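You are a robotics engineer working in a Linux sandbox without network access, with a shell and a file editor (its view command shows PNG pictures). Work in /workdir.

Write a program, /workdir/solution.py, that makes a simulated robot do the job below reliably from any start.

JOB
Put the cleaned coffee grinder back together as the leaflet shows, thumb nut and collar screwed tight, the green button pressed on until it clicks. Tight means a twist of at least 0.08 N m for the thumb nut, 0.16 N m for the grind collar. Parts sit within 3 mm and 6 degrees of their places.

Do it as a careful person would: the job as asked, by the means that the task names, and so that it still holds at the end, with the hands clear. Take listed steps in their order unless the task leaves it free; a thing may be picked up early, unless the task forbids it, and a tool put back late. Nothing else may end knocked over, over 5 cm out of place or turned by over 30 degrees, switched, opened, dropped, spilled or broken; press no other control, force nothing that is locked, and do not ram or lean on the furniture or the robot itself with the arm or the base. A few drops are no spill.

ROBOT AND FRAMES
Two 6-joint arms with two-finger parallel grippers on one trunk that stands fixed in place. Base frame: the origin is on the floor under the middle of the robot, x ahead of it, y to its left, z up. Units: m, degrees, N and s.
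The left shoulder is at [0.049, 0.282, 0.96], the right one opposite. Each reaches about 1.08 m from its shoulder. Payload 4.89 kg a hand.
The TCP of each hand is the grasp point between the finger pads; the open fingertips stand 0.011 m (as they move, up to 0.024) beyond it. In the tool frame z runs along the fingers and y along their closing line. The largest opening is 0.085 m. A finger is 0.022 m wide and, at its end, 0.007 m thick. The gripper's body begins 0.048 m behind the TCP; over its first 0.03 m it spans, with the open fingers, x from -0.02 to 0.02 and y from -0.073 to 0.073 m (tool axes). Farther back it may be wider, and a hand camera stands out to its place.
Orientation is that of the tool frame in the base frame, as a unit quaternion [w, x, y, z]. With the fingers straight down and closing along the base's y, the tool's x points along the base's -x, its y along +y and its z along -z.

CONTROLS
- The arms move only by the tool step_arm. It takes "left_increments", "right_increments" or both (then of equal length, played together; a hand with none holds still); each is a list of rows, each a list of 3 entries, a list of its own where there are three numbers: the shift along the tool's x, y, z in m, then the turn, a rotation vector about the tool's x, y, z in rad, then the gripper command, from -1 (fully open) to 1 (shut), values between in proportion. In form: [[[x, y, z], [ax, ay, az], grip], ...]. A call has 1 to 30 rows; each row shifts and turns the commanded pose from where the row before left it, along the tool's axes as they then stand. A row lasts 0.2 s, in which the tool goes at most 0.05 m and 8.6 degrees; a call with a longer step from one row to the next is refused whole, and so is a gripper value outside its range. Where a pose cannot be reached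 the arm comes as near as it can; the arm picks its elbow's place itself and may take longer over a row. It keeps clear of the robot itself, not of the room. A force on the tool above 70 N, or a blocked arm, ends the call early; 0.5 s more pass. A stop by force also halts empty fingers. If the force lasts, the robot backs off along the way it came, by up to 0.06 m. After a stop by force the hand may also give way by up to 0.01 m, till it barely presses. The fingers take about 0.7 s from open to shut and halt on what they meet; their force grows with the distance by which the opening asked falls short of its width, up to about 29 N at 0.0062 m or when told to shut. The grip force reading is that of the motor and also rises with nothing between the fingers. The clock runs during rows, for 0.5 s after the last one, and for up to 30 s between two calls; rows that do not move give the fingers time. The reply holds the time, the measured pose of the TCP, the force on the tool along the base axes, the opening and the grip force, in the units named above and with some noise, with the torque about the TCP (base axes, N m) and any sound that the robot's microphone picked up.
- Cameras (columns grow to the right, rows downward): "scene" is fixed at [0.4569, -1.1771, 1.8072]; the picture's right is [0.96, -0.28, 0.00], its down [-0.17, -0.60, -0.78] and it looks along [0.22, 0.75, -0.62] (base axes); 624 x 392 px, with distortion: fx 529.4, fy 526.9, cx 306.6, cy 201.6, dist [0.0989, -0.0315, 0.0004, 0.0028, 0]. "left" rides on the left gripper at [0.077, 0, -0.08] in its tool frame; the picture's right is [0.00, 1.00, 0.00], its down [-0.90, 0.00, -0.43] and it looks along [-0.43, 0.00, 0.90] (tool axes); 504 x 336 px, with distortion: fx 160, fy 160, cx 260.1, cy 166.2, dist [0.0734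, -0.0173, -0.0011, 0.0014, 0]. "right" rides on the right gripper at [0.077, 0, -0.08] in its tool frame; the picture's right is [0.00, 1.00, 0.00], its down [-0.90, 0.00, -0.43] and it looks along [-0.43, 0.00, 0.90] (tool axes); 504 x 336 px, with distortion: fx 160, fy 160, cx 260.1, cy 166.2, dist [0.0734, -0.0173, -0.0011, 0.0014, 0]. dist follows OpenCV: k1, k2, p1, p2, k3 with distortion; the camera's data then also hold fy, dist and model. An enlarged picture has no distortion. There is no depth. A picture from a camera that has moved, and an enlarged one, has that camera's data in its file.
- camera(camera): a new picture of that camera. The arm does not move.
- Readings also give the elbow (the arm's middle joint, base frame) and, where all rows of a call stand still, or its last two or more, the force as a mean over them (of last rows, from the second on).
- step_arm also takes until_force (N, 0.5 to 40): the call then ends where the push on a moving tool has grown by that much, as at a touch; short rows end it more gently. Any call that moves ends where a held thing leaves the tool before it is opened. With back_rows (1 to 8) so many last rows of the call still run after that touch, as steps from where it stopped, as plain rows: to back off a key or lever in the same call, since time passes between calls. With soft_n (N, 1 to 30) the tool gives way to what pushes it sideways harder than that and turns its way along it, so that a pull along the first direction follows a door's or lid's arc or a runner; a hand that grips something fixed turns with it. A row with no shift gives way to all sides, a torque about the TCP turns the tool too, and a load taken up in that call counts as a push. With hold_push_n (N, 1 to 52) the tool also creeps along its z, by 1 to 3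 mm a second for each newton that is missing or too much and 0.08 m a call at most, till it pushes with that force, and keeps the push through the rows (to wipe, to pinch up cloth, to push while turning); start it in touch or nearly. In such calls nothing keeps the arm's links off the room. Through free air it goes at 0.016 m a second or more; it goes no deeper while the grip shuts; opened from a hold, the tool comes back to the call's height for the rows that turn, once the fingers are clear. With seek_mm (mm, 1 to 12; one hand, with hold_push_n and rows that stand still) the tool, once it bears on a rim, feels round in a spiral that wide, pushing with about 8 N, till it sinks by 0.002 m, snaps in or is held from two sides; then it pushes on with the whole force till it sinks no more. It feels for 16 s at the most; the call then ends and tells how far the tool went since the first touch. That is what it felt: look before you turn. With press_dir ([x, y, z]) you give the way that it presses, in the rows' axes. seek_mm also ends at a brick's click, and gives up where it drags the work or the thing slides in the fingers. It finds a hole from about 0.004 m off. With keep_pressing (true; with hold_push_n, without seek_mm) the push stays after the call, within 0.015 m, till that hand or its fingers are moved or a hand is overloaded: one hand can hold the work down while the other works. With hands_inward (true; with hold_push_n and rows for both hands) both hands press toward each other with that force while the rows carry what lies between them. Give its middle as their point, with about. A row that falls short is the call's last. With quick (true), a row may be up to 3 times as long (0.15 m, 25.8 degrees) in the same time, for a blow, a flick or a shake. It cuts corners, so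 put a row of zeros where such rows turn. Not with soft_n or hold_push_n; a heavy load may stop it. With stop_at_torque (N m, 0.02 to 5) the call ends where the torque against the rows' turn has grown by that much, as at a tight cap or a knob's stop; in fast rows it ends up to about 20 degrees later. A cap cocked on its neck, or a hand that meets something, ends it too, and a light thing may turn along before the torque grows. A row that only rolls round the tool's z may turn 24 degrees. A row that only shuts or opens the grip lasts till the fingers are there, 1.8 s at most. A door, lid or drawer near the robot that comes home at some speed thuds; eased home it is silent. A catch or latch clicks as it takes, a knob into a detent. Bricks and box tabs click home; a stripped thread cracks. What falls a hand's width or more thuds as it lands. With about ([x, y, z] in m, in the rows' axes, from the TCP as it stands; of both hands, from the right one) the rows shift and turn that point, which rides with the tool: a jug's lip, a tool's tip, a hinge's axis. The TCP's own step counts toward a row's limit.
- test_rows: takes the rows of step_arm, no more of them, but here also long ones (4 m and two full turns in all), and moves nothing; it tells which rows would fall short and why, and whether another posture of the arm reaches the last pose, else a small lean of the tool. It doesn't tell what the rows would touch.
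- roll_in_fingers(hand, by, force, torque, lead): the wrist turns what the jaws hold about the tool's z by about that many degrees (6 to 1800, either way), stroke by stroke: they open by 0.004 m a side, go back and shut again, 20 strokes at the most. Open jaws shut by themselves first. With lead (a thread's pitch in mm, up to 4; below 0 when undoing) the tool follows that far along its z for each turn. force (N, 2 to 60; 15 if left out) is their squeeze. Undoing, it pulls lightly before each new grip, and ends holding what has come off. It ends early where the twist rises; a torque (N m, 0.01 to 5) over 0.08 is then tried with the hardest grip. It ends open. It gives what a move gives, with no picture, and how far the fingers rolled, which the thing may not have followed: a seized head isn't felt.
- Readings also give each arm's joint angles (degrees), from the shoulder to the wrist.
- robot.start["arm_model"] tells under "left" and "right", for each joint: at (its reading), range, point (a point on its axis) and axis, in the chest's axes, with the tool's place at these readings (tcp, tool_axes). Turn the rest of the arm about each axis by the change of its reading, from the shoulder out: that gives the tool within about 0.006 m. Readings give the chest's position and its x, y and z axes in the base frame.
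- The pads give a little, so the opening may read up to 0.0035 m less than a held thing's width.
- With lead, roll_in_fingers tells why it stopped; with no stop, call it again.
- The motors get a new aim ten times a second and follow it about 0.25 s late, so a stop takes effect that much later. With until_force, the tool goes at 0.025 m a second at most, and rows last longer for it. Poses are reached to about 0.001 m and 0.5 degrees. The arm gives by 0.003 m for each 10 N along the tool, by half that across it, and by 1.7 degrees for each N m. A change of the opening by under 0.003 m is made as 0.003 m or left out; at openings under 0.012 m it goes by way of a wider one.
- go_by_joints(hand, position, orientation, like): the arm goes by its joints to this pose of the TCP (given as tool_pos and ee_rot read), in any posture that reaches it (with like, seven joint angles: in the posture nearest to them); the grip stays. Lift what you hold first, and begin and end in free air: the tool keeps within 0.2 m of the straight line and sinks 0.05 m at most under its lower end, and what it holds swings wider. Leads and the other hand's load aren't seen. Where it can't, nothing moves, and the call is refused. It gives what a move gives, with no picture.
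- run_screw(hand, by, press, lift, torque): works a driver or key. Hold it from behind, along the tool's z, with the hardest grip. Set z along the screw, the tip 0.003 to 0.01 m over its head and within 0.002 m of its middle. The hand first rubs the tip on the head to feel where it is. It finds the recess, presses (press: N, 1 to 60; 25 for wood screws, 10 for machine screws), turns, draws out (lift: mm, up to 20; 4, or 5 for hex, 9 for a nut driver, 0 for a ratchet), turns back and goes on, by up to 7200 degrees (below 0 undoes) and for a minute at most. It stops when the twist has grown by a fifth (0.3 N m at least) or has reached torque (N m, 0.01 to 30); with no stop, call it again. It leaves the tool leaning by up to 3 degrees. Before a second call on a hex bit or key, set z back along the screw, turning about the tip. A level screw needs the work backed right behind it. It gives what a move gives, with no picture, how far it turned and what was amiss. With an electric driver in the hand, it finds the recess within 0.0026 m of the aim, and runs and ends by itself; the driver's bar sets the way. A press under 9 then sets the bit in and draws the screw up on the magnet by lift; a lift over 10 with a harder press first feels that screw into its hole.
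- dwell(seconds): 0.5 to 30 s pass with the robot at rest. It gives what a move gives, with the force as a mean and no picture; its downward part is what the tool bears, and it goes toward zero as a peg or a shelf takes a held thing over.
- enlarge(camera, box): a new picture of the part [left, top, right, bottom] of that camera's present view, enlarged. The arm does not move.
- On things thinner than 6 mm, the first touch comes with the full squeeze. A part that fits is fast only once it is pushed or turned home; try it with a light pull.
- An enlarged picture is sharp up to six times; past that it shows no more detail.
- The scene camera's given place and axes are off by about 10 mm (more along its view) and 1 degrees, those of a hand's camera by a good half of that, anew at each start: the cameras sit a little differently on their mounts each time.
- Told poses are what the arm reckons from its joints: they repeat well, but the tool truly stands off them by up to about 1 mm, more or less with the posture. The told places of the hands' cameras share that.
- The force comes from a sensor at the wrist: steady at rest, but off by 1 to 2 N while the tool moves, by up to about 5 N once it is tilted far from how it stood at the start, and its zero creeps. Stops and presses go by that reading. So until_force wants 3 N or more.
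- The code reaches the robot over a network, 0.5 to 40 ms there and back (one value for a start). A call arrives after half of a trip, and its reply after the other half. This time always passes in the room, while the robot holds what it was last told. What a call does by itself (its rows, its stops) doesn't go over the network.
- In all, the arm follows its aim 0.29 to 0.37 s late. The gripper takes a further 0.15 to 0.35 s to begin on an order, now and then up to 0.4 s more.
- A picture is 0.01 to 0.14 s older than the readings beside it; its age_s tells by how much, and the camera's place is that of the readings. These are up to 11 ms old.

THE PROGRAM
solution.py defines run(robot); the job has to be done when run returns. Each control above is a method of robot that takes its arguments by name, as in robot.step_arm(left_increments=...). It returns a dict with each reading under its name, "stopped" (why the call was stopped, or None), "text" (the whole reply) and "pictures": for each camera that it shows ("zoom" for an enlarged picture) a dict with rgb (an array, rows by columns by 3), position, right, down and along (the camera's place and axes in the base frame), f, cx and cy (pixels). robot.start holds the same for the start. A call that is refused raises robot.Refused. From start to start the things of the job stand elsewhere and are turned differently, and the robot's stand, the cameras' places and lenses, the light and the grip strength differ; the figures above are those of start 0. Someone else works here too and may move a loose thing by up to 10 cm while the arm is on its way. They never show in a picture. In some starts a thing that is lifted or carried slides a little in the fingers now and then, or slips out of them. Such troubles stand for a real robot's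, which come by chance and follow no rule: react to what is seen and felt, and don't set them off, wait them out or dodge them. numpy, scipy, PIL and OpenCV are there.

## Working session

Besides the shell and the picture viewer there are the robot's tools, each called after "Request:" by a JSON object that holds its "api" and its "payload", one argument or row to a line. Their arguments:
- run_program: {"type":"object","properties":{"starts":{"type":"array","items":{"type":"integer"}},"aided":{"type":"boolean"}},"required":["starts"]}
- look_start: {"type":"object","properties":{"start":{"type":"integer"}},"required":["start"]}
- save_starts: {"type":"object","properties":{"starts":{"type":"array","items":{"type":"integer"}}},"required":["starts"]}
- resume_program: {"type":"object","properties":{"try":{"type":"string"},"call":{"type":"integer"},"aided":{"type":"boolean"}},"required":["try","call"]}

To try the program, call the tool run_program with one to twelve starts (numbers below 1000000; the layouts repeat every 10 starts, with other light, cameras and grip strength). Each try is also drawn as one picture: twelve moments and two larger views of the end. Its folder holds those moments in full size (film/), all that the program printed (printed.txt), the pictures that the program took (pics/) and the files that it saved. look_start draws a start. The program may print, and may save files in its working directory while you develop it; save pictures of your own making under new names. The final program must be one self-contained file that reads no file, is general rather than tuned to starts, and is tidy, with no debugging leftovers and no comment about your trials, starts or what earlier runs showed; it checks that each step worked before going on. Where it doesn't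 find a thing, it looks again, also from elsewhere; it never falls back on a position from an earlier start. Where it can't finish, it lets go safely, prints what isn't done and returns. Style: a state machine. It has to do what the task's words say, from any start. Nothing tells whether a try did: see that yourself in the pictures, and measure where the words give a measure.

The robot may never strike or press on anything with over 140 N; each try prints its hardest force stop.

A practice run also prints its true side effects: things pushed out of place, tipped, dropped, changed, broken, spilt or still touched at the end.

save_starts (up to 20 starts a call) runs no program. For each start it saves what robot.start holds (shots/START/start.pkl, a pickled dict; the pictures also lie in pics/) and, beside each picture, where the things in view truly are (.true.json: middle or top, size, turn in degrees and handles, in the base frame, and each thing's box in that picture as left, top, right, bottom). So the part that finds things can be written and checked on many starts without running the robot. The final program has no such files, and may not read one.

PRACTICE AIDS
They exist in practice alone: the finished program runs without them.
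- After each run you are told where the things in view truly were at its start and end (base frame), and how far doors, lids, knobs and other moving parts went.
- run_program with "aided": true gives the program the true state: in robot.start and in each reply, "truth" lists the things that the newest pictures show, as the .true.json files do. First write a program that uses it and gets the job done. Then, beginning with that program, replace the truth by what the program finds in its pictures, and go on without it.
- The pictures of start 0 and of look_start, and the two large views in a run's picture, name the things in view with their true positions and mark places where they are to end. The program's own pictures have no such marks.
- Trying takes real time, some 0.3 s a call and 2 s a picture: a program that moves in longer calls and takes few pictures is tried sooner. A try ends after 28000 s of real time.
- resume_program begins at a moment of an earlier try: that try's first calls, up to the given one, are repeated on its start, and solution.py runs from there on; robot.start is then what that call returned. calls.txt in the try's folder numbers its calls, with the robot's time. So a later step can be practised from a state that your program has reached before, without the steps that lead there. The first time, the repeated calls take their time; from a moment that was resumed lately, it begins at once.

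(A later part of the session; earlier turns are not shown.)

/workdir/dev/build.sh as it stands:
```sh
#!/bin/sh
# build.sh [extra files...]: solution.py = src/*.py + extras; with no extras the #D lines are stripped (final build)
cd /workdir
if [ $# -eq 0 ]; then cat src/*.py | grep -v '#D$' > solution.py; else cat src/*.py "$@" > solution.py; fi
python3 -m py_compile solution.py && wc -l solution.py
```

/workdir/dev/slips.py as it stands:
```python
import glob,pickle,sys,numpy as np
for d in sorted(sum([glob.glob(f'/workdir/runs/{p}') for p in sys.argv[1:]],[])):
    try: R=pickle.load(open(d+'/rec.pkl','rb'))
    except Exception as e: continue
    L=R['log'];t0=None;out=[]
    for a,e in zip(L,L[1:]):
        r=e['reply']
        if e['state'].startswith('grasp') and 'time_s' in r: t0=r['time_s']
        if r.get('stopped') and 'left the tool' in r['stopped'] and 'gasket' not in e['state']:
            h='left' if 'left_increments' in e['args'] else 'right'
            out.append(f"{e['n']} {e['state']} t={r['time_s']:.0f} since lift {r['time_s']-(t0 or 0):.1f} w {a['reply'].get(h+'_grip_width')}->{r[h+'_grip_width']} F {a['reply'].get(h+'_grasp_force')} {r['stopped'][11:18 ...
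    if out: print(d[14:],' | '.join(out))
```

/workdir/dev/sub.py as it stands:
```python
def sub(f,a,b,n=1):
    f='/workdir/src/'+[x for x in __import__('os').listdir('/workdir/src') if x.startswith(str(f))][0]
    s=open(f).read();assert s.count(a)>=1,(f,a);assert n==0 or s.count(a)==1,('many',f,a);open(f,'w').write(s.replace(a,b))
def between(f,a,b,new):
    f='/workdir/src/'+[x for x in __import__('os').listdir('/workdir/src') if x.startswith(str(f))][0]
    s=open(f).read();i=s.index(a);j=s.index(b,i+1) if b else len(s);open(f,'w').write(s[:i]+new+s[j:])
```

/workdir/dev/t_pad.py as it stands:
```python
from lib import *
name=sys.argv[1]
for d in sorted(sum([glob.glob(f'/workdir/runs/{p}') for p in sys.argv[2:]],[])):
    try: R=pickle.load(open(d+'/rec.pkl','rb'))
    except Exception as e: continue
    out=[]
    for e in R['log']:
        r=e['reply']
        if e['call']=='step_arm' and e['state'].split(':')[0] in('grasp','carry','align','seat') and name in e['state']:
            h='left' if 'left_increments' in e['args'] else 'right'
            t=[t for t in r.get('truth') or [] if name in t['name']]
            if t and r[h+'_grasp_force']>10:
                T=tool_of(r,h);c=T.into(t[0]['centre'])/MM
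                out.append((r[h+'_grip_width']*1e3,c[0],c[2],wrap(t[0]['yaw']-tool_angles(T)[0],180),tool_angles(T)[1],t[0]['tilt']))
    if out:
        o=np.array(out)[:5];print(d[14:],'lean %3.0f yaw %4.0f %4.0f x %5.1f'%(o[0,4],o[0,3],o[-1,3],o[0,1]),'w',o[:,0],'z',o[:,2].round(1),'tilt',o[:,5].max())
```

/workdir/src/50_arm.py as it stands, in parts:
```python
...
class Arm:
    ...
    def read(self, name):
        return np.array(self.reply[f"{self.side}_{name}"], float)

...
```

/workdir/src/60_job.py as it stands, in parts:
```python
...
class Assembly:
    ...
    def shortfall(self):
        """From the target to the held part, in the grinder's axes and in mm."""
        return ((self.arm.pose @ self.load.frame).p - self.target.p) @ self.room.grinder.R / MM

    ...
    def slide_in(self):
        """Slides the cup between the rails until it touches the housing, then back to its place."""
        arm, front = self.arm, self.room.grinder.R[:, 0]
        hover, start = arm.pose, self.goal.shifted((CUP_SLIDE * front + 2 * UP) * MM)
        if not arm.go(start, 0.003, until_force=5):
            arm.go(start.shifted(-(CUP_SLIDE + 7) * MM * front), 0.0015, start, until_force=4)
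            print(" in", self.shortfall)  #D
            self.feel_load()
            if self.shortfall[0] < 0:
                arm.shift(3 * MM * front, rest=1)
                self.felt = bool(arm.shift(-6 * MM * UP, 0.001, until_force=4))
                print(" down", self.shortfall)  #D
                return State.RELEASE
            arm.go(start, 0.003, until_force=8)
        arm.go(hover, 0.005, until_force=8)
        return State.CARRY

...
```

```bash
cd /workdir && for s in 101 105 106 107 108 109; do echo "== $s"; grep -v "lies\| turned\| seen\|stop: row.*touch\|counter \|truth xy\|width\|next_part\| press\|stroke\|torque" runs/049_start$s/log.txt | grep -v "^[-0-9. ]*\[[0-9]*\] check  sits\|in hand\|align  grinder\|seat  *\(down\|$\)\|^ down\|release \[[0-9]*\] check" | cut -c1-150 | head -24; done
```

```text
== 101
[0] calibrate [6] survey grinder scores [np.float64(0.46), np.float64(0.36), np.float64(0.26), np.float64(0.23)] 0.61 [ 28. -10.   0.]
grinder [828.04 -59.37 822.88] 177.64758426079868
missing []
   [45] stop: row 5 (left hand): it sank and bears again, or is held from two sides
   [45] >> the left tool went since the first touch: [-0.0007, 0.0008, 0.0002]
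 sought [ 0.43 -0.25  1.7 ] [0.74 1.21 5.71]
   [52] >> heard: snap
 in [ 0.61 -0.41  1.72]
 in [0.6  0.02 1.65]
 in [ 0.66 -0.69  1.79]
 in [-0.11  1.15  1.99]
 grinder [ 0.33 -0.25  0.11] -0.2 0.9
   [268] >> the left tool went since the first touch: [0.0017, 0.0009, -0.001]
 sought [-0.32 -1.91  6.91] [0.12 0.75 4.03]
   [277] stop: row 5 (left hand): it sank and bears again, or is held from two sides
   [277] >> the left tool went since the first touch: [0.0004, -0.0005, -0.0082]
 sought [-0.41  1.    1.32] [0.92 2.11 3.91]
 grinder [-0.78  1.   -0.58] -0.34 0.38
 sits [0.19 0.47 2.06] 7.0 0.93 False
 nudge [ 2.6 -1.1 -1.4] [ 0.23  1.42 -0.16]
 grinder [-0.18  1.54 -0.29] 0.07 0.78
[410] carry    [411] stop: row 5 (left hand): the held thing left the tool
   [411] >> heard: thud
finger guard: it slipped out of the fingers
== 105
[0] calibrate [6] survey grinder scores [np.float64(0.57), np.float64(0.5), np.float64(0.43), np.float64(0.32)] 0.67 [15.  2.  0.]
grinder [ 755.75 -237.79  822.05] -7.681438314324273
missing []
   [52] >> heard: snap
 in [-2.48 -0.47  0.84]
 grinder [0.24 0.21 0.14] -0.05 0.92
 grinder [ 0.71 -0.31  0.01] 0.24 0.94
[322] carry finger guard: it cannot be put down as it is held
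grinder [ 755.42 -237.4   822.13] -8.635218917474885
missing []
 truly [0.01 1.34 0.63] 0
 truly [-0.5   0.57  0.63] 0
[356] plan ==== finger guard right [105.  20.   0.] 14 -20 1.81 None
== 106
[0] calibrate [6] survey grinder scores [np.float64(0.5), np.float64(0.45), np.float64(0.26), np.float64(0.24)] 0.6 [23. -8.  0.]
grinder [833.57  82.5  822.58] -156.30063467206813
missing []
[30] make_room  slide left [-24.75  24.75   0.  ] 0.0 7.242910943989746
 dragged [ 0.93 -1.3   8.32] [ 7.35 -1.8  -9.43] {'name': 'grinder body', 'centre': [0.776, 0.083, 0.921], 'size': [0.14, 0.2, 0.19], 'yaw': -64.0, 't
 settled [ 5.23 -9.8   4.52] [114.99  11.3    0.43] [ 2.39 -4.66  2.41] {'name': 'grinder body', 'centre': [0.779, 0.077, 0.917], 'size': [0.14, 0.2, 
[40] survey grinder scores [np.float64(0.54), np.float64(0.53), np.float64(0.44), np.float64(0.43)] 0.64 [35. -5.  0.]
grinder [815.38  94.4  822.94] -154.13232791618597
missing []
   [90] >> heard: snap
 in [-2.07 -0.12  0.99]
 truly [ 0.62 -0.56  0.06] 0
 truly [ 0.39 -0.8   0.06] 0
[136] plan ==== paddle wheel right [157.5  10.    0. ] 41 -10 5.88 (array([0.68, 0.22, 0.82]), 0)
 grinder [ 0.04 -0.14  0.05] -0.07 0.88
 grinder [0.25 0.06 0.1 ] 0.62 0.78
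== 107
[0] calibrate [6] survey grinder scores [np.float64(0.61), np.float64(0.34), np.float64(0.33), np.float64(0.28)] 0.58 [25.  0.  0.]
grinder [856.25 -89.06 821.8 ] -170.42360695045437
missing []
   [51] >> heard: snap
 in [-2.03  0.81  1.1 ]
   [119] stop: row 9 (right hand): the held thing left the tool
 truly [9.3  6.42 0.3 ] 90
missing []
 truly [-0.63 -0.63  0.09] 90
 truly [-0.55 -0.67  0.09] 90
[153] plan ==== thumb nut right [47.23 -2.    0.  ] 19 92.0 6.2 (array([0.68, 0.16, 0.83]), 90)
 truly [-0.28  0.01  0.09] 90
 truly [-0.2   0.24  0.09] 90
[174] plan ==== thumb nut left [45.33 48.   -0.  ] 19 42.0 1.57 (array([0.7 , 0.03, 0.82]), 0)
 truly [ 0.5   0.61 -0.41] 180
 truly [ 0.21  0.32 -0.41] 180
[194] plan ==== thumb nut right [ 22.5 -10.    0. ] 19 10 0.27 None
 grinder [-0.24 -0.12  0.16] -0.09 0.82
   [345] stop: row 5 (right hand): it sank and bears again, or is held from two sides
   [345] >> the right tool went since the first touch: [-0.0027, -0.0023, -0.0048]
 sought [3.13 1.77 3.36] [ 0.15 -0.46  3.96]
   [359] stop: row 5 (right hand): it sank and bears again, or is held from two sides
   [359] >> the right tool went since the first touch: [-0.0004, 0.0005, -0.0077]
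 sought [ 0.55 -0.1   0.76] [-0.35 -1.03  3.46]
== 108
[0] calibrate [6] survey grinder scores [np.float64(0.63), np.float64(0.59), np.float64(0.51), np.float64(0.42)] 0.66 [ 20. -20.   0.]
grinder [770.64 140.01 821.76] 6.323144896836517
missing []
   [45] stop: row 5 (left hand): it sank and bears again, or is held from two sides
   [45] >> the left tool went since the first touch: [-0.0012, 0.0002, 0.0002]
 sought [-0.42 -0.33  2.09] [-1.96  0.16  5.14]
   [52] >> heard: snap
missing []
 in [-1.78  1.14  2.86]
[102] approach  way out [ 0.  0. 20.]
 grinder [-0.38  0.43 -0.51] 0.01 0.86
 grinder [ 0.24  0.86 -0.06] 0.16 0.46
 sits [-0.38  3.49  3.05] 9.9 0.98 False
 nudge [ 0.9 -4.3  0.6] [-0.1 -0.5  4. ]
 grinder [-0.05 -0.16 -0.51] 0.14 0.48
 sits [-0.33  3.    3.11] 9.7 0.97 False
 nudge [ 1.6 -5.8  0.8] [0.  0.5 2.2]
 grinder [ 0.04  0.22 -0.63] -0.01 0.43
 sits [0.02 1.27 2.72] 8.8 0.97 False
 nudge [ 0.3 -3.7 -1.2] [-0.07 -0.09 -0.01]
 grinder [ 0.2  -0.11 -0.32] -0.15 0.76
== 109
[0] calibrate [6] survey grinder scores [np.float64(0.57), np.float64(0.47), np.float64(0.47), np.float64(0.35)] 0.62 [20. 20.  0.]
grinder [830.05  50.5  821.87] -31.260972323806513
missing []
[29] make_room  slide right [-44.36  55.15   0.  ] -22.0 9.099279336842857
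 dragged [ 1.52 -1.42  5.41] [  2.52  -3.3  -13.49] {'name': 'grinder body', 'centre': [0.81, 0.069, 0.92], 'size': [0.14, 0.2, 0.19], 'yaw': 36.0, 't
 settled [ 4.82 -6.22  3.91] [ 36.22 -19.76   1.18] [ 2.43 -1.84  2.32] {'name': 'grinder body', 'centre': [0.812, 0.066, 0.917], 'size': [0.14, 0.2, 
[39] survey grinder scores [np.float64(0.59), np.float64(0.55), np.float64(0.5), np.float64(0.47)] 0.68 [ 28. -10.   0.]
grinder [788.53  99.59 821.84] -54.77916850155606
missing []
   [98] >> heard: snap
 in [-2.04 -0.5   1.2 ]
 grinder [0.26 0.75 1.08] -0.14 0.92
 grinder [ 0.37  0.04 -0.36] -0.65 0.88
   [382] stop: row 5 (left hand): it sank and bears again, or is held from two sides
   [382] >> the left tool went since the first touch: [-0.0006, 0.0005, -0.0106]
 sought [-0.42 -0.69 -0.13] [-0.61  0.03  2.82]
   [413] stop: row 10 (right hand): the held thing left the tool
 truly [ 0.29 -0.07  0.34] 0
 truly [0.46 0.19 0.34] 0
[422] plan ==== hopper lid right [  7.5 -30.   -0. ] 21 30 1.75 None
```

```bash
cd /workdir && for d in runs/04[29]_start* runs/03[45]_start*; do awk -v d=$d '/plan ==== grounds cup/{on=1;g=$0} on&&/ in \[/{match($0,/ in \[.*/);i=i substr($0,RSTART)} on&&/sits/{match($0,/sits.*/);s=substr($0,RSTART)} on&&/truth xy/{print substr(d,6),i,s,substr($0,10,50);on=0;i=""}' $d/log.txt; done | cut -c1-190; sed -n '/plan ==== grounds cup/,/truth xy/p' runs/049_start101/log.txt | cut -c1-130
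```

```text
042_start90  in [-2.11 -1.03  1.1 ] sits [ 1.07  0.12 -0.18] 0.0 0.7 True  xy [86.53  0.28] z [14. 84.] tilt 0 yaw -28 body 
042_start91  in [-2.07  0.15  1.29] sits [ 0.69  0.4  -0.11] 0.0 0.64 True  xy [85.04 -0.43] z [14. 84.] tilt 0 yaw 17 body [
042_start92  in [-2.81  0.59  1.45] sits [ 0.02  1.14 -0.4 ] 0.0 0.53 True  xy [86.    2.02] z [14. 84.] tilt 0 yaw -76 body 
042_start93  in [-3.05  0.79  2.01] sits [-0.35  0.39 -0.05] 0.0 0.69 True  xy [85.4   0.32] z [14. 84.] tilt 0 yaw -42 body 
042_start94  in [-2.97  0.36  1.58] sits [-0.08  0.55  0.14] 0.0 0.64 True  xy [85.54  0.67] z [14. 84.] tilt 0 yaw 11 body [
042_start95  in [-2.8  -0.2   1.11] sits [ 1.75 -0.99  1.54] 0.0 0.74 True  xy [86.53 -0.53] z [14. 84.] tilt 0 yaw 158 body 
042_start96  in [-1.44  0.48  1.06] sits [ 1.05  0.16 -0.02] 0.0 0.74 True  xy [85.62  0.  ] z [14. 84.] tilt 0 yaw 111 body 
042_start97  in [-1.91  0.85  1.17] sits [ 0.93  0.51 -0.07] 0.0 0.68 True  xy [85.7   0.86] z [14. 84.] tilt 0 yaw -121 body
042_start98  in [18.22  0.61  2.15] in [-0.91  0.85  2.78] sits [ 0.43 -0.91 -0.67] 0.0 0.53 True  xy [86.17 -0.83] z [14. 84.] tilt 0 yaw -165 body
042_start99  in [-2.33 -0.3   1.28] sits [ 0.47 -0.72  0.71] 0.0 0.62 True  xy [85.22 -0.71] z [14. 84.] tilt 0 yaw -3 body [
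049_start100  in [-2.05 -1.23  1.72] sits [ 0.78 -1.13 -0.63] 0.0 0.69 True  xy [86.69 -0.71] z [14. 84.] tilt 0 yaw -27 body 
049_start101  in [ 0.61 -0.41  1.72] in [0.6  0.02 1.65] in [ 0.66 -0.69  1.79] in [-0.11  1.15  1.99] sits [ 0.74  0.65 -0.28] 0.0 0.7 True  xy [85.99  1.41] z [14. 84.] tilt 0 yaw 53 body 
049_start102  in [-2.38  0.32  1.71] sits [ 0.54  0.28 -0.02] 0.0 0.8 True  xy [85.18 -0.06] z [14. 84.] tilt 0 yaw -75 body 
049_start103  in [-2.2   0.03  0.9 ] sits [ 0.91  0.62 -0.08] 0.0 0.6 True  xy [86.39  0.46] z [14. 84.] tilt 0 yaw -42 body 
049_start105  in [-2.48 -0.47  0.84] sits [ 1.52 -0.72  0.7 ] 0.0 0.74 True  xy [85.54 -0.67] z [14. 84.] tilt 0 yaw 157 body 
049_start106  in [-2.07 -0.12  0.99] sits [ 0.77  0.04 -0.2 ] 0.0 0.69 True  xy [85.18 -0.9 ] z [14. 84.] tilt 0 yaw 111 body 
049_start107  in [-2.03  0.81  1.1 ] sits [ 0.81  0.65 -0.16] 0.0 0.65 True  xy [85.7   0.86] z [14. 84.] tilt 0 yaw -121 body
049_start108  in [-1.78  1.14  2.86] sits [ 0.19  1.02 -0.4 ] 0.0 0.5 True  xy [85.38  1.26] z [14. 84.] tilt 0 yaw -151 body
049_start109  in [-2.04 -0.5   1.2 ] sits [ 0.78 -0.82 -0.09] 0.0 0.62 True  xy [85.22 -0.71] z [14. 84.] tilt 0 yaw -2 body [
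034_start60  in [-3.96  0.08  3.42] sits [-0.05  0.57 -0.21] 0.0 0.76 True  xy [86.53  0.28] z [14. 84.] tilt 0 yaw -96 body 
034_start61  in [-2.33  0.9   1.32] sits [ 0.96  0.21 -0.29] 0.0 0.79 True  xy [86.04 -0.39] z [14. 84.] tilt 0 yaw 18 body [
034_start62  in [-2.31  0.38  1.14] sits [1.32 0.59 0.41] 0.0 0.63 True  xy [86.09  1.02] z [14. 84.] tilt 0 yaw -75 body 
034_start63  in [-2.31  1.19  0.71] sits [ 0.2   1.55 -0.49] 0.0 0.66 True  xy [86.25  1.45] z [14. 84.] tilt 0 yaw -42 body 
034_start64  in [-3.25  0.2   1.05] sits [-0.21  0.44  0.19] 0.0 0.63 True  xy [85.54  0.67] z [14. 84.] tilt 0 yaw 11 body [
034_start66  in [-1.98 -0.08  1.38] sits [ 0.7   0.02 -0.17] 0.0 0.73 True  xy [85.18 -0.9 ] z [14. 84.] tilt 0 yaw 111 body 
034_start67  in [-2.37  0.44  1.47] sits [ 0.31  0.53 -0.11] 0.0 0.66 True  xy [85.7   0.86] z [14. 84.] tilt 0 yaw -121 body
034_start69  in [-2.49 -0.5   1.32] sits [ 0.84 -0.2  -0.25] 0.0 0.83 True  xy [86.03 -1.3 ] z [14. 84.] tilt 0 yaw -4 body [
035_start71  in [-1.43 -0.06  1.07] sits [1.07 0.22 0.02] 0.0 0.67 True  xy [86.04 -0.39] z [14. 84.] tilt 0 yaw 62 body [
035_start72  in [-2.78  0.35  1.7 ] sits [0.23 0.69 0.25] 0.0 0.56 True  xy [86.09  1.02] z [14. 84.] tilt 0 yaw -75 body 
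035_start73  in [-1.92  0.52  1.07] sits [ 0.12  0.22 -0.05] 0.0 0.64 True  xy [85.26  1.31] z [14. 84.] tilt 0 yaw -42 body 
035_start74  in [-2.76  0.03  0.78] sits [ 0.06  0.57 -0.24] 0.0 0.79 True  xy [85.54  0.67] z [14. 84.] tilt 0 yaw 11 body [
035_start75  in [-3.15 -0.3   0.83] sits [ 0.6  -0.33  0.71] 0.0 0.68 True  xy [86.53 -0.53] z [14. 84.] tilt 0 yaw 157 body 
035_start77  in [-2.2   0.51  1.51] sits [ 0.87  0.78 -0.77] 0.0 0.73 True  xy [85.85  1.85] z [14. 84.] tilt 0 yaw -120 body
035_start79  in [-2.05 -0.09  1.7 ] sits [ 1.4  -0.5  -0.09] 0.0 0.8 True  xy [85.8  0.1] z [14. 84.] tilt 0 yaw -5 body [0.
[55] next_part [55] plan ==== grounds cup left [150.  20.   0.] 55 -20 1.13 None
[55] approach  seen grounds cup [ 1.67 -0.21] 0.67
[59] grasp  width 0.0543 37.3 [0.63 1.74 0.14] [ 0.   -0.39  1.13]
[62] carry [65] align  grinder [ 0.64  0.18 -0.6 ] 0.04 0.8
 in hand [-4.04  0.44  4.85] 0.0 0.63
[68] carry [69] align  grinder [-0.04 -0.42 -0.47] -0.06 0.81
 in hand [-0.19 -0.03  0.35] 0.0 0.66
[73] slide_in    [75] stop: row 22 (left hand): touch
 in [ 0.61 -0.41  1.72]
[77] carry [78] align  grinder [-0.2   0.01 -0.18] -0.05 0.82
 in hand [0.02 0.   0.04] 0.0 0.69
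[82] slide_in    [84] stop: row 23 (left hand): touch
 in [0.6  0.02 1.65]
[86] carry [87] align  grinder [0.15 0.01 0.  ] 0.05 0.82
 in hand [ 0.01  0.01 -0.05] 0.0 0.71
[91] slide_in    [93] stop: row 23 (left hand): touch
 in [ 0.66 -0.69  1.79]
[95] carry [96] align  grinder [-0.16  0.04  0.06] 0.02 0.79
 in hand [ 0.04  0.   -0.03] 0.0 0.68
[100] slide_in    [102] stop: row 23 (left hand): touch
 in [-0.11  1.15  1.99]
   [104] stop: row 7 (left hand): touch
 down [ 2.27  0.74 -0.72]
[104] release [106] check  sits [ 0.74  0.65 -0.28] 0.0 0.7 True
    truth xy [85.99  1.41] z [14. 84.] tilt 0 yaw 53 body [0.789, -0.058] -93.0
```

```bash
cd /workdir && python3 - <<'E'
import sys; sys.path.insert(0,'dev')
from sub import *
sub(60,"            if self.shortfall[0] < 0:","            if self.shortfall[0] < 6:")
E
cat > dev/sum.py <<'E'
"""short account of what was unusual in runs"""
import sys,glob,re
for d in sorted(glob.glob(f'/workdir/runs/{sys.argv[1]}')):
    t=open(d+'/log.txt').read();ev=[]
    for m in re.finditer(r'\[(\d+)\] plan ==== ([a-z ]+?) (left|right) \[.*?\] \S+ \S+ (\S+) (None|\()|\[(\d+)\] (nudge|recover|inspect|give_up)|( sought \[.*?\])|([a-z ]+: (?:it|the|no|there) [a-z ]+)\n|( slide )|(Not done|put together)',t):
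        if m[2]: ev.append(m[2].split()[-1 if 'burr' not in m[2] and 'wheel' not in m[2] else 0]+('>' if m[5]=='(' else '')+(f'({float(m[4]):.0f})' if float(m[4])>3 else ''))
        elif m[7]: ev.append(f'{m[7].upper()}@{m[6]}')
        elif m[8]: ev.append('~')
        else: ev.append('"'+(m[9] or m[10] or m[11]).split(': ')[-1].strip()+'"')
    print(d.split('start')[-1],*ev)
E
python3 dev/sum.py '049_start10[015-9]'; dev/build.sh dev/rec.py
```

```text
100 button cup(7) paddle cone nut ring ~ gasket collar hopper guard lid "put together"
101 button ~ cup paddle cone nut ring ~ ~ gasket NUDGE@309 collar hopper guard>(7) "it slipped out of the fingers" RECOVER@411 INSPECT@431 guard>(6) guard lid "put together"
105 button cup paddle cone nut ring gasket(3) collar hopper guard "it cannot be put down as it is held" RECOVER@322 INSPECT@349 guard lid "put together"
106 "slide" button cup paddle paddle(6) INSPECT@128 paddle>(6) paddle cone nut ring gasket collar hopper guard lid "put together"
107 button cup paddle cone nut INSPECT@121 INSPECT@145 nut>(6) INSPECT@166 nut> INSPECT@188 nut ring ~ ~ gasket collar hopper guard>(6) guard lid "put together"
108 button ~ cup(6) cup(6) paddle cone nut ring gasket NUDGE@270 NUDGE@282 NUDGE@294 collar hopper guard lid "put together"
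109 "slide" button button cup>(6) cup paddle cone nut ring gasket collar hopper ~ guard lid INSPECT@415 lid "put together"
2239 solution.py
```

Request:
{"api": "run_program", "payload": {
  "starts": [110,111,112,113,114,115,116,117,118,119],
  "aided": true
}}

```text
start 110: the program ran to its end; ended at 798 s after 369 calls; force stops 0; side effects: none; picture: runs/050_start110/film.png
truly, at the start (base frame, m): grinder body middle [0.762, -0.008, 0.917], turned 81.0 degrees; paddle wheel middle [0.906, 0.119, 0.828], turned 94.0 degrees; cone burr middle [0.662, 0.183, 0.831], turned -159.0 degrees; ring burr middle [0.879, 0.443, 0.835], turned 49.0 degrees; gasket middle [0.847, 0.344, 0.827], turned -137.0 degrees; bean hopper middle [0.751, -0.294, 0.864], turned 88.0 degrees; finger guard middle [0.908, 0.214, 0.849], turned 73.0 degrees; hopper lid middle [0.81, -0.542, 0.836], turned -64.0 degrees; grounds cup middle [0.968, 0.05, 0.857], turned -6.0 degrees; thumb nut middle [0.837, -0.399, 0.829], turned 148.0 degrees; grind collar middle [0.7, 0.387, 0.847], turned -159.0 degrees; start button middle [0.758, 0.159, 0.829], turned 58.0 degrees
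truly, at the end (base frame, m): grinder body middle [0.763, -0.008, 0.917], turned 81.0 degrees; paddle wheel middle [0.723, -0.001, 0.978], turned 96.0 degrees; cone burr middle [0.723, -0.002, 0.993], turned -158.0 degrees; ring burr middle [0.723, -0.002, 0.993], turned 82.0 degrees; gasket middle [0.724, -0.002, 1.006], turned -141.0 degrees; bean hopper middle [0.723, -0.002, 1.054], turned 86.0 degrees; finger guard middle [0.724, -0.002, 1.046], turned 71.0 degrees; hopper lid middle [0.724, -0.002, 1.104], turned -20.0 degrees; grounds cup middle [0.808, -0.015, 0.871], turned -7.0 degrees; grind collar middle [0.723, -0.002, 0.997], turned -157.0 degrees; start button middle [0.851, 0.031, 0.844], turned 57.0 degrees
truly, parts that move: top plan drawer slides from 0 (shut) to 306 (open) mm: 0 at the start, 0 to 0 on the way, 0 at the end; top workshop drawer slides from 0 (shut) to 306 (open) mm: 0 at the start, 0 to 0 on the way, 0 at the end; third plan drawer slides from 0 (shut) to 306 (open) mm: 0 at the start, 0 to 0 on the way, 0 at the end; third workshop drawer slides from 0 (shut) to 306 (open) mm: 0 at the start, 0 to 0 on the way, 0 at the end; top guest drawer slides from 0 (shut) to 306 (open) mm: 0 at the start, 0 to 0 on the way, 0 at the end; third guest drawer slides from 0 (shut) to 306 (open) mm: 0 at the start, 0 to 0 on the way, 0 at the end; top spare drawer slides from 0 (shut) to 306 (open) mm: 0 at the start, 0 to 0 on the way, 0 at the end
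last finish:hopper lid calls 369 time 797.7 cpu 55

start 111: the program ran to its end; ended at 1001 s after 470 calls; force stops 0; side effects: none; picture: runs/050_start111/film.png
truly, at the start (base frame, m): grinder body middle [0.789, -0.059, 0.917], turned -92.0 degrees; paddle wheel middle [0.82, 0.122, 0.828], turned -105.0 degrees; cone burr middle [0.684, 0.214, 0.831], turned 55.0 degrees; ring burr middle [0.744, 0.42, 0.835], turned 85.0 degrees; gasket middle [0.901, 0.197, 0.827], turned -33.0 degrees; bean hopper middle [0.731, -0.256, 0.864], turned 176.0 degrees; finger guard middle [0.996, 0.195, 0.849], turned 63.0 degrees; hopper lid middle [0.705, -0.476, 0.836], turned 166.0 degrees; grounds cup middle [0.964, 0.103, 0.857], turned -73.0 degrees; thumb nut middle [0.765, -0.368, 0.829], turned 34.0 degrees; grind collar middle [0.77, 0.286, 0.847], turned -44.0 degrees; start button middle [0.863, 0.32, 0.829], turned -4.0 degrees
truly, at the end (base frame, m): grinder body middle [0.789, -0.059, 0.917], turned -92.0 degrees; paddle wheel middle [0.829, -0.06, 0.978], turned -128.0 degrees; cone burr middle [0.829, -0.06, 0.993], turned 58.0 degrees; ring burr middle [0.829, -0.061, 0.993], turned 90.0 degrees; gasket middle [0.829, -0.06, 1.006], turned -36.0 degrees; bean hopper middle [0.829, -0.06, 1.054], turned 173.0 degrees; finger guard middle [0.829, -0.059, 1.046], turned 60.0 degrees; hopper lid middle [0.828, -0.06, 1.104], turned 164.0 degrees; grounds cup middle [0.743, -0.057, 0.871], turned -30.0 degrees; thumb nut middle [0.829, -0.06, 1.009], turned 31.0 degrees; grind collar middle [0.829, -0.06, 0.997], turned -43.0 degrees; start button middle [0.706, -0.107, 0.844], turned -6.0 degrees
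truly, parts that move: top workshop drawer slides from 0 (shut) to 306 (open) mm: 0 at the start, 0 to 0 on the way, 0 at the end; top plan drawer slides from 0 (shut) to 306 (open) mm: 0 at the start, 0 to 0 on the way, 0 at the end; third workshop drawer slides from 0 (shut) to 306 (open) mm: 0 at the start, 0 to 0 on the way, 0 at the end; top guest drawer slides from 0 (shut) to 306 (open) mm: 0 at the start, 0 to 0 on the way, 0 at the end; third plan drawer slides from 0 (shut) to 306 (open) mm: 0 at the start, 0 to 0 on the way, 0 at the end; third guest drawer slides from 0 (shut) to 306 (open) mm: 0 at the start, 0 to 0 on the way, 0 at the end; top spare drawer slides from 0 (shut) to 306 (open) mm: 0 at the start, 0 to 0 on the way, 0 at the end
last finish:hopper lid calls 470 time 1001.4 cpu 80

start 112: the program ran to its end; ended at 1314 s after 797 calls; force stops 0; side effects: none; picture: runs/050_start112/film.png
truly, at the start (base frame, m): grinder body middle [0.82, -0.048, 0.917], turned -95.0 degrees; paddle wheel middle [0.73, 0.1, 0.828], turned 35.0 degrees; cone burr middle [0.805, 0.069, 0.831], turned -111.0 degrees; ring burr middle [0.876, 0.087, 0.835], turned -9.0 degrees; gasket middle [0.994, 0.012, 0.827], turned -77.0 degrees; bean hopper middle [0.711, -0.205, 0.864], turned -74.0 degrees; finger guard middle [0.746, 0.324, 0.849], turned -161.0 degrees; hopper lid middle [0.642, -0.528, 0.836], turned 164.0 degrees; grounds cup middle [1.001, 0.223, 0.857], turned -166.0 degrees; thumb nut middle [0.753, -0.358, 0.829], turned 104.0 degrees; grind collar middle [0.825, 0.236, 0.847], turned 112.0 degrees; start button middle [0.901, 0.177, 0.829], turned 84.0 degrees
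truly, at the end (base frame, m): grinder body middle [0.82, -0.048, 0.917], turned -95.0 degrees; bean hopper middle [0.859, -0.052, 1.054], turned -68.0 degrees; hopper lid middle [0.661, -0.151, 0.837], turned -137.0 degrees; grounds cup middle [0.775, -0.045, 0.871], turned -170.0 degrees; grind collar middle [0.86, -0.052, 0.997], turned 116.0 degrees; start button middle [0.735, -0.093, 0.844], turned 87.0 degrees
truly, parts that move: top workshop drawer slides from 0 (shut) to 306 (open) mm: 0 at the start, 0 to 0 on the way, 0 at the end; top plan drawer slides from 0 (shut) to 306 (open) mm: 0 at the start, 0 to 0 on the way, 0 at the end; third workshop drawer slides from 0 (shut) to 306 (open) mm: 0 at the start, 0 to 0 on the way, 0 at the end; third plan drawer slides from 0 (shut) to 306 (open) mm: 0 at the start, 0 to 0 on the way, 0 at the end; top guest drawer slides from 0 (shut) to 306 (open) mm: 0 at the start, 0 to 0 on the way, 0 at the end; third guest drawer slides from 0 (shut) to 306 (open) mm: 0 at the start, 0 to 0 on the way, 0 at the end
last finish:hopper lid calls 797 time 1314.2 cpu 216

start 113: the program ran to its end; ended at 773 s after 346 calls; force stops 0; side effects: none; picture: runs/050_start113/film.png
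truly, at the start (base frame, m): grinder body middle [0.736, -0.103, 0.917], turned -98.0 degrees; paddle wheel middle [0.943, -0.124, 0.828], turned -55.0 degrees; cone burr middle [0.801, 0.029, 0.831], turned -63.0 degrees; ring burr middle [0.92, 0.197, 0.835], turned 102.0 degrees; gasket middle [0.771, 0.264, 0.827], turned -87.0 degrees; bean hopper middle [0.674, -0.278, 0.864], turned -85.0 degrees; finger guard middle [0.936, 0.083, 0.849], turned 27.0 degrees; hopper lid middle [0.62, -0.617, 0.836], turned 76.0 degrees; grounds cup middle [0.905, 0.333, 0.857], turned -126.0 degrees; thumb nut middle [0.626, -0.383, 0.829], turned 29.0 degrees; grind collar middle [0.652, 0.098, 0.847], turned -73.0 degrees; start button middle [0.728, 0.167, 0.829], turned 28.0 degrees
truly, at the end (base frame, m): grinder body middle [0.736, -0.103, 0.917], turned -98.0 degrees; paddle wheel middle [0.776, -0.108, 0.978], turned -57.0 degrees; cone burr middle [0.776, -0.109, 0.993], turned -67.0 degrees; ring burr middle [0.775, -0.108, 0.993], turned 83.0 degrees; gasket middle [0.775, -0.109, 1.006], turned -90.0 degrees; bean hopper middle [0.776, -0.108, 1.054], turned -84.0 degrees; finger guard middle [0.775, -0.109, 1.046], turned 26.0 degrees; hopper lid middle [0.776, -0.108, 1.104], turned 121.0 degrees; grounds cup middle [0.691, -0.097, 0.871], turned -141.0 degrees; grind collar middle [0.775, -0.108, 0.997], turned -70.0 degrees; start button middle [0.648, -0.143, 0.844], turned 28.0 degrees
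truly, parts that move: top workshop drawer slides from 0 (shut) to 306 (open) mm: 0 at the start, 0 to 0 on the way, 0 at the end; top plan drawer slides from 0 (shut) to 306 (open) mm: 0 at the start, 0 to 0 on the way, 0 at the end; third workshop drawer slides from 0 (shut) to 306 (open) mm: 0 at the start, 0 to 0 on the way, 0 at the end; third plan drawer slides from 0 (shut) to 306 (open) mm: 0 at the start, 0 to 0 on the way, 0 at the end; top guest drawer slides from 0 (shut) to 306 (open) mm: 0 at the start, 0 to 0 on the way, 0 at the end; third guest drawer slides from 0 (shut) to 306 (open) mm: 0 at the start, 0 to 0 on the way, 0 at the end; top spare drawer slides from 0 (shut) to 306 (open) mm: 0 at the start, 0 to 0 on the way, 0 at the end
last finish:hopper lid calls 346 time 772.8 cpu 43

start 114: the program ran to its end; ended at 955 s after 483 calls; force stops 0; side effects: none; picture: runs/050_start114/film.png
truly, at the start (base frame, m): grinder body middle [0.793, 0.203, 0.917], turned -82.0 degrees; paddle wheel middle [0.98, 0.251, 0.828], turned 77.0 degrees; cone burr middle [0.732, 0.579, 0.831], turned -163.0 degrees; ring burr middle [0.598, 0.583, 0.835], turned -4.0 degrees; gasket middle [0.637, 0.33, 0.827], turned -74.0 degrees; bean hopper middle [0.736, 0.014, 0.864], turned -65.0 degrees; finger guard middle [0.733, 0.345, 0.849], turned 144.0 degrees; hopper lid middle [0.77, -0.127, 0.836], turned -72.0 degrees; grounds cup middle [0.683, 0.436, 0.857], turned -57.0 degrees; thumb nut middle [0.861, -0.207, 0.829], turned -106.0 degrees; grind collar middle [0.848, 0.365, 0.847], turned 49.0 degrees; start button middle [0.776, 0.495, 0.829], turned 120.0 degrees
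truly, at the end (base frame, m): grinder body middle [0.793, 0.203, 0.917], turned -82.0 degrees; paddle wheel middle [0.832, 0.208, 0.978], turned 82.0 degrees; cone burr middle [0.833, 0.208, 0.993], turned -165.0 degrees; ring burr middle [0.833, 0.208, 0.993], turned -84.0 degrees; gasket middle [0.832, 0.208, 1.006], turned -76.0 degrees; bean hopper middle [0.832, 0.208, 1.054], turned -58.0 degrees; finger guard middle [0.833, 0.207, 1.046], turned 146.0 degrees; hopper lid middle [0.833, 0.207, 1.104], turned -63.0 degrees; grounds cup middle [0.748, 0.195, 0.871], turned -72.0 degrees; thumb nut middle [0.833, 0.208, 1.009], turned -105.0 degrees; grind collar middle [0.833, 0.208, 0.997], turned 53.0 degrees; start button middle [0.72, 0.14, 0.844], turned -32.0 degrees
truly, parts that move: top workshop drawer slides from 0 (shut) to 306 (open) mm: 0 at the start, 0 to 0 on the way, 0 at the end; top plan drawer slides from 0 (shut) to 306 (open) mm: 0 at the start, 0 to 0 on the way, 0 at the end; third workshop drawer slides from 0 (shut) to 306 (open) mm: 0 at the start, 0 to 0 on the way, 0 at the end; third plan drawer slides from 0 (shut) to 306 (open) mm: 0 at the start, 0 to 0 on the way, 0 at the end; top guest drawer slides from 0 (shut) to 306 (open) mm: 0 at the start, 0 to 0 on the way, 0 at the end; third guest drawer slides from 0 (shut) to 306 (open) mm: 0 at the start, 0 to 0 on the way, 0 at the end; top spare drawer slides from 0 (shut) to 306 (open) mm: 0 at the start, 0 to 0 on the way, 0 at the end
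last finish:hopper lid calls 483 time 954.7 cpu 101

start 115: the program ran to its end; ended at 733 s after 343 calls; force stops 0; side effects: none; picture: runs/050_start115/film.png
truly, at the start (base frame, m): grinder body middle [0.795, -0.243, 0.917], turned 82.0 degrees; paddle wheel middle [0.843, 0.034, 0.828], turned 123.0 degrees; cone burr middle [0.806, 0.219, 0.831], turned 40.0 degrees; ring burr middle [0.823, -0.085, 0.835], turned 165.0 degrees; gasket middle [1.014, -0.002, 0.827], turned -164.0 degrees; bean hopper middle [0.677, -0.461, 0.864], turned 69.0 degrees; finger guard middle [0.727, 0.148, 0.849], turned 75.0 degrees; hopper lid middle [0.627, -0.636, 0.836], turned 177.0 degrees; grounds cup middle [0.907, -0.099, 0.857], turned 96.0 degrees; thumb nut middle [0.662, -0.198, 0.829], turned -79.0 degrees; grind collar middle [0.984, 0.194, 0.847], turned -129.0 degrees; start button middle [0.846, -0.033, 0.829], turned -164.0 degrees
truly, at the end (base frame, m): grinder body middle [0.793, -0.245, 0.917], turned 81.0 degrees; paddle wheel middle [0.754, -0.239, 0.978], turned 124.0 degrees; cone burr middle [0.754, -0.239, 0.993], turned 40.0 degrees; ring burr middle [0.754, -0.238, 0.993], turned 81.0 degrees; gasket middle [0.754, -0.238, 1.006], turned 171.0 degrees; bean hopper middle [0.753, -0.238, 1.054], turned 69.0 degrees; finger guard middle [0.753, -0.238, 1.046], turned 74.0 degrees; hopper lid middle [0.754, -0.238, 1.104], turned 175.0 degrees; grounds cup middle [0.839, -0.253, 0.871], turned -123.0 degrees; thumb nut middle [0.754, -0.239, 1.009], turned -78.0 degrees; grind collar middle [0.754, -0.239, 0.997], turned -129.0 degrees; start button middle [0.881, -0.207, 0.844], turned -121.0 degrees
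truly, parts that move: top plan drawer slides from 0 (shut) to 306 (open) mm: 0 at the start, 0 to 0 on the way, 0 at the end; top workshop drawer slides from 0 (shut) to 306 (open) mm: 0 at the start, 0 to 0 on the way, 0 at the end; third plan drawer slides from 0 (shut) to 306 (open) mm: 0 at the start, 0 to 0 on the way, 0 at the end; third workshop drawer slides from 0 (shut) to 306 (open) mm: 0 at the start, 0 to 0 on the way, 0 at the end; top guest drawer slides from 0 (shut) to 306 (open) mm: 0 at the start, 0 to 0 on the way, 0 at the end; third guest drawer slides from 0 (shut) to 306 (open) mm: 0 at the start, 0 to 0 on the way, 0 at the end; top spare drawer slides from 0 (shut) to 306 (open) mm: 0 at the start, 0 to 0 on the way, 0 at the end
last finish:hopper lid calls 343 time 733.3 cpu 45

start 116: the program ran to its end; ended at 849 s after 402 calls; force stops 0; side effects: none; picture: runs/050_start116/film.png
truly, at the start (base frame, m): grinder body middle [0.797, 0.066, 0.917], turned -66.0 degrees; paddle wheel middle [0.969, 0.019, 0.828], turned 29.0 degrees; cone burr middle [0.967, 0.297, 0.831], turned 85.0 degrees; ring burr middle [0.741, 0.369, 0.835], turned 162.0 degrees; gasket middle [0.827, 0.416, 0.827], turned 29.0 degrees; bean hopper middle [0.735, -0.186, 0.864], turned -103.0 degrees; finger guard middle [0.916, 0.439, 0.849], turned -167.0 degrees; hopper lid middle [0.772, -0.511, 0.836], turned -72.0 degrees; grounds cup middle [0.849, 0.29, 0.857], turned 43.0 degrees; thumb nut middle [0.67, -0.088, 0.829], turned -66.0 degrees; grind collar middle [0.968, 0.15, 0.847], turned 94.0 degrees; start button middle [0.647, 0.012, 0.829], turned -134.0 degrees
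truly, at the end (base frame, m): grinder body middle [0.783, 0.076, 0.917], turned -64.0 degrees; cone burr middle [0.82, 0.093, 0.993], turned 85.0 degrees; ring burr middle [0.82, 0.093, 0.993], turned 116.0 degrees; gasket middle [0.82, 0.092, 1.006], turned 23.0 degrees; bean hopper middle [0.82, 0.093, 1.054], turned -100.0 degrees; finger guard middle [0.82, 0.093, 1.046], turned -164.0 degrees; hopper lid middle [0.821, 0.093, 1.104], turned -69.0 degrees; grounds cup middle [0.742, 0.056, 0.871], turned 47.0 degrees; thumb nut middle [0.819, 0.093, 1.009], turned -59.0 degrees; grind collar middle [0.819, 0.093, 0.997], turned 100.0 degrees; start button middle [0.733, -0.006, 0.844], turned -138.0 degrees
truly, parts that move: top plan drawer slides from 0 (shut) to 306 (open) mm: 0 at the start, 0 to 0 on the way, 0 at the end; third plan drawer slides from 0 (shut) to 306 (open) mm: 0 at the start, 0 to 0 on the way, 0 at the end; top guest drawer slides from 0 (shut) to 306 (open) mm: 0 at the start, 0 to 0 on the way, 0 at the end; top workshop drawer slides from 0 (shut) to 306 (open) mm: 0 at the start, 0 to 0 on the way, 0 at the end; third workshop drawer slides from 0 (shut) to 306 (open) mm: 0 at the start, 0 to 0 on the way, 0 at the end; third guest drawer slides from 0 (shut) to 306 (open) mm: 0 at the start, 0 to 0 on the way, 0 at the end; top spare drawer slides from 0 (shut) to 306 (open) mm: 0 at the start, 0 to 0 on the way, 0 at the end
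last finish:hopper lid calls 402 time 848.9 cpu 66

start 117: the program ran to its end; ended at 896 s after 449 calls; force stops 0; side effects: none; picture: runs/050_start117/film.png
truly, at the start (base frame, m): grinder body middle [0.818, -0.096, 0.917], turned -81.0 degrees; paddle wheel middle [0.744, 0.237, 0.828], turned -22.0 degrees; cone burr middle [0.714, 0.014, 0.831], turned 72.0 degrees; ring burr middle [0.78, 0.114, 0.835], turned -18.0 degrees; gasket middle [1.005, 0.001, 0.827], turned 114.0 degrees; bean hopper middle [0.758, -0.268, 0.864], turned -18.0 degrees; finger guard middle [0.902, 0.345, 0.849], turned -34.0 degrees; hopper lid middle [0.836, -0.596, 0.836], turned -16.0 degrees; grounds cup middle [0.959, 0.13, 0.857], turned 103.0 degrees; thumb nut middle [0.819, -0.395, 0.829], turned -174.0 degrees; grind collar middle [0.749, 0.347, 0.847], turned -131.0 degrees; start button middle [0.719, 0.167, 0.829], turned 24.0 degrees
truly, at the end (base frame, m): grinder body middle [0.818, -0.096, 0.917], turned -81.0 degrees; paddle wheel middle [0.858, -0.09, 0.978], turned -20.0 degrees; cone burr middle [0.858, -0.089, 0.993], turned 66.0 degrees; ring burr middle [0.857, -0.089, 0.993], turned -82.0 degrees; gasket middle [0.858, -0.089, 1.006], turned 99.0 degrees; bean hopper middle [0.857, -0.09, 1.054], turned -15.0 degrees; finger guard middle [0.858, -0.089, 1.046], turned -32.0 degrees; hopper lid middle [0.857, -0.09, 1.104], turned -22.0 degrees; grounds cup middle [0.773, -0.105, 0.871], turned 158.0 degrees; grind collar middle [0.857, -0.089, 0.997], turned -129.0 degrees; start button middle [0.747, -0.161, 0.844], turned 25.0 degrees
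truly, parts that move: top workshop drawer slides from 0 (shut) to 306 (open) mm: 0 at the start, 0 to 0 on the way, 0 at the end; top plan drawer slides from 0 (shut) to 306 (open) mm: 0 at the start, 0 to 0 on the way, 0 at the end; third workshop drawer slides from 0 (shut) to 306 (open) mm: 0 at the start, 0 to 0 on the way, 0 at the end; third plan drawer slides from 0 (shut) to 306 (open) mm: 0 at the start, 0 to 0 on the way, 0 at the end; top guest drawer slides from 0 (shut) to 306 (open) mm: 0 at the start, 0 to 0 on the way, 0 at the end; third guest drawer slides from 0 (shut) to 306 (open) mm: 0 at the start, 0 to 0 on the way, 0 at the end; top spare drawer slides from 0 (shut) to 306 (open) mm: 0 at the start, 0 to 0 on the way, 0 at the end
last finish:hopper lid calls 449 time 896.3 cpu 51

start 118: the program ran to its end; ended at 726 s after 345 calls; force stops 0; side effects: none; picture: runs/050_start118/film.png
truly, at the start (base frame, m): grinder body middle [0.809, 0.144, 0.917], turned 96.0 degrees; paddle wheel middle [0.74, 0.367, 0.828], turned 87.0 degrees; cone burr middle [0.718, 0.494, 0.831], turned -156.0 degrees; ring burr middle [0.859, 0.337, 0.835], turned 136.0 degrees; gasket middle [0.809, 0.595, 0.827], turned 151.0 degrees; bean hopper middle [0.765, -0.041, 0.864], turned -73.0 degrees; finger guard middle [0.756, 0.274, 0.849], turned -124.0 degrees; hopper lid middle [0.752, -0.259, 0.836], turned 72.0 degrees; grounds cup middle [1.018, 0.26, 0.857], turned 5.0 degrees; thumb nut middle [0.775, -0.144, 0.829], turned -30.0 degrees; grind collar middle [0.803, 0.48, 0.847], turned -19.0 degrees; start button middle [0.952, 0.391, 0.829], turned -126.0 degrees
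truly, at the end (base frame, m): grinder body middle [0.809, 0.144, 0.917], turned 96.0 degrees; paddle wheel middle [0.77, 0.14, 0.978], turned 88.0 degrees; cone burr middle [0.769, 0.14, 0.993], turned -161.0 degrees; ring burr middle [0.77, 0.14, 0.993], turned 94.0 degrees; gasket middle [0.769, 0.14, 1.006], turned 147.0 degrees; bean hopper middle [0.769, 0.139, 1.054], turned -73.0 degrees; finger guard middle [0.769, 0.139, 1.046], turned -127.0 degrees; hopper lid middle [0.769, 0.14, 1.104], turned 77.0 degrees; grounds cup middle [0.855, 0.148, 0.871], turned -72.0 degrees; grind collar middle [0.77, 0.14, 0.997], turned -17.0 degrees; start button middle [0.884, 0.204, 0.844], turned -165.0 degrees
truly, parts that move: top plan drawer slides from 0 (shut) to 306 (open) mm: 0 at the start, 0 to 0 on the way, 0 at the end; top workshop drawer slides from 0 (shut) to 306 (open) mm: 0 at the start, 0 to 0 on the way, 0 at the end; third plan drawer slides from 0 (shut) to 306 (open) mm: 0 at the start, 0 to 0 on the way, 0 at the end; third workshop drawer slides from 0 (shut) to 306 (open) mm: 0 at the start, 0 to 0 on the way, 0 at the end; top guest drawer slides from 0 (shut) to 306 (open) mm: 0 at the start, 0 to 0 on the way, 0 at the end; third guest drawer slides from 0 (shut) to 306 (open) mm: 0 at the start, 0 to 0 on the way, 0 at the end
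last finish:hopper lid calls 345 time 726.2 cpu 47

start 119: the program ran to its end; ended at 938 s after 453 calls; force stops 0; side effects: none; picture: runs/050_start119/film.png
truly, at the start (base frame, m): grinder body middle [0.864, 0.03, 0.917], turned 59.0 degrees; paddle wheel middle [0.645, 0.296, 0.828], turned -55.0 degrees; cone burr middle [0.717, 0.486, 0.831], turned -46.0 degrees; ring burr middle [0.726, 0.236, 0.835], turned 75.0 degrees; gasket middle [0.851, 0.297, 0.827], turned 149.0 degrees; bean hopper middle [0.703, -0.193, 0.864], turned 165.0 degrees; finger guard middle [0.802, 0.373, 0.849], turned 90.0 degrees; hopper lid middle [0.698, -0.476, 0.836], turned -121.0 degrees; grounds cup middle [0.867, 0.196, 0.857], turned 35.0 degrees; thumb nut middle [0.683, -0.318, 0.829], turned -105.0 degrees; grind collar middle [0.956, 0.346, 0.847], turned 174.0 degrees; start button middle [0.661, 0.105, 0.829], turned 74.0 degrees; leaflet middle [0.913, -0.313, 0.955], turned -90.0 degrees
truly, at the end (base frame, m): grinder body middle [0.812, 0.062, 0.917], turned 36.0 degrees; ring burr middle [0.789, 0.095, 0.993], turned 34.0 degrees; gasket middle [0.789, 0.095, 1.006], turned 140.0 degrees; bean hopper middle [0.788, 0.095, 1.054], turned 165.0 degrees; finger guard middle [0.789, 0.095, 1.046], turned 89.0 degrees; hopper lid middle [0.788, 0.095, 1.104], turned -81.0 degrees; grounds cup middle [0.839, 0.026, 0.871], turned 30.0 degrees; thumb nut middle [0.788, 0.095, 1.009], turned -105.0 degrees; grind collar middle [0.788, 0.095, 0.997], turned 171.0 degrees; start button middle [0.902, 0.027, 0.844], turned 73.0 degrees
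truly, parts that move: top plan drawer slides from 0 (shut) to 306 (open) mm: 0 at the start, 0 to 0 on the way, 0 at the end; third plan drawer slides from 0 (shut) to 306 (open) mm: 0 at the start, 0 to 0 on the way, 0 at the end; top workshop drawer slides from 0 (shut) to 306 (open) mm: 0 at the start, 0 to 0 on the way, 0 at the end; top guest drawer slides from 0 (shut) to 306 (open) mm: 0 at the start, 0 to 0 on the way, 0 at the end; third workshop drawer slides from 0 (shut) to 306 (open) mm: 0 at the start, 0 to 0 on the way, 0 at the end; third guest drawer slides from 0 (shut) to 306 (open) mm: 0 at the start, 0 to 0 on the way, 0 at the end; top spare drawer slides from 0 (shut) to 306 (open) mm: 0 at the start, 0 to 0 on the way, 0 at the end
last finish:hopper lid calls 453 time 938.2 cpu 86
```

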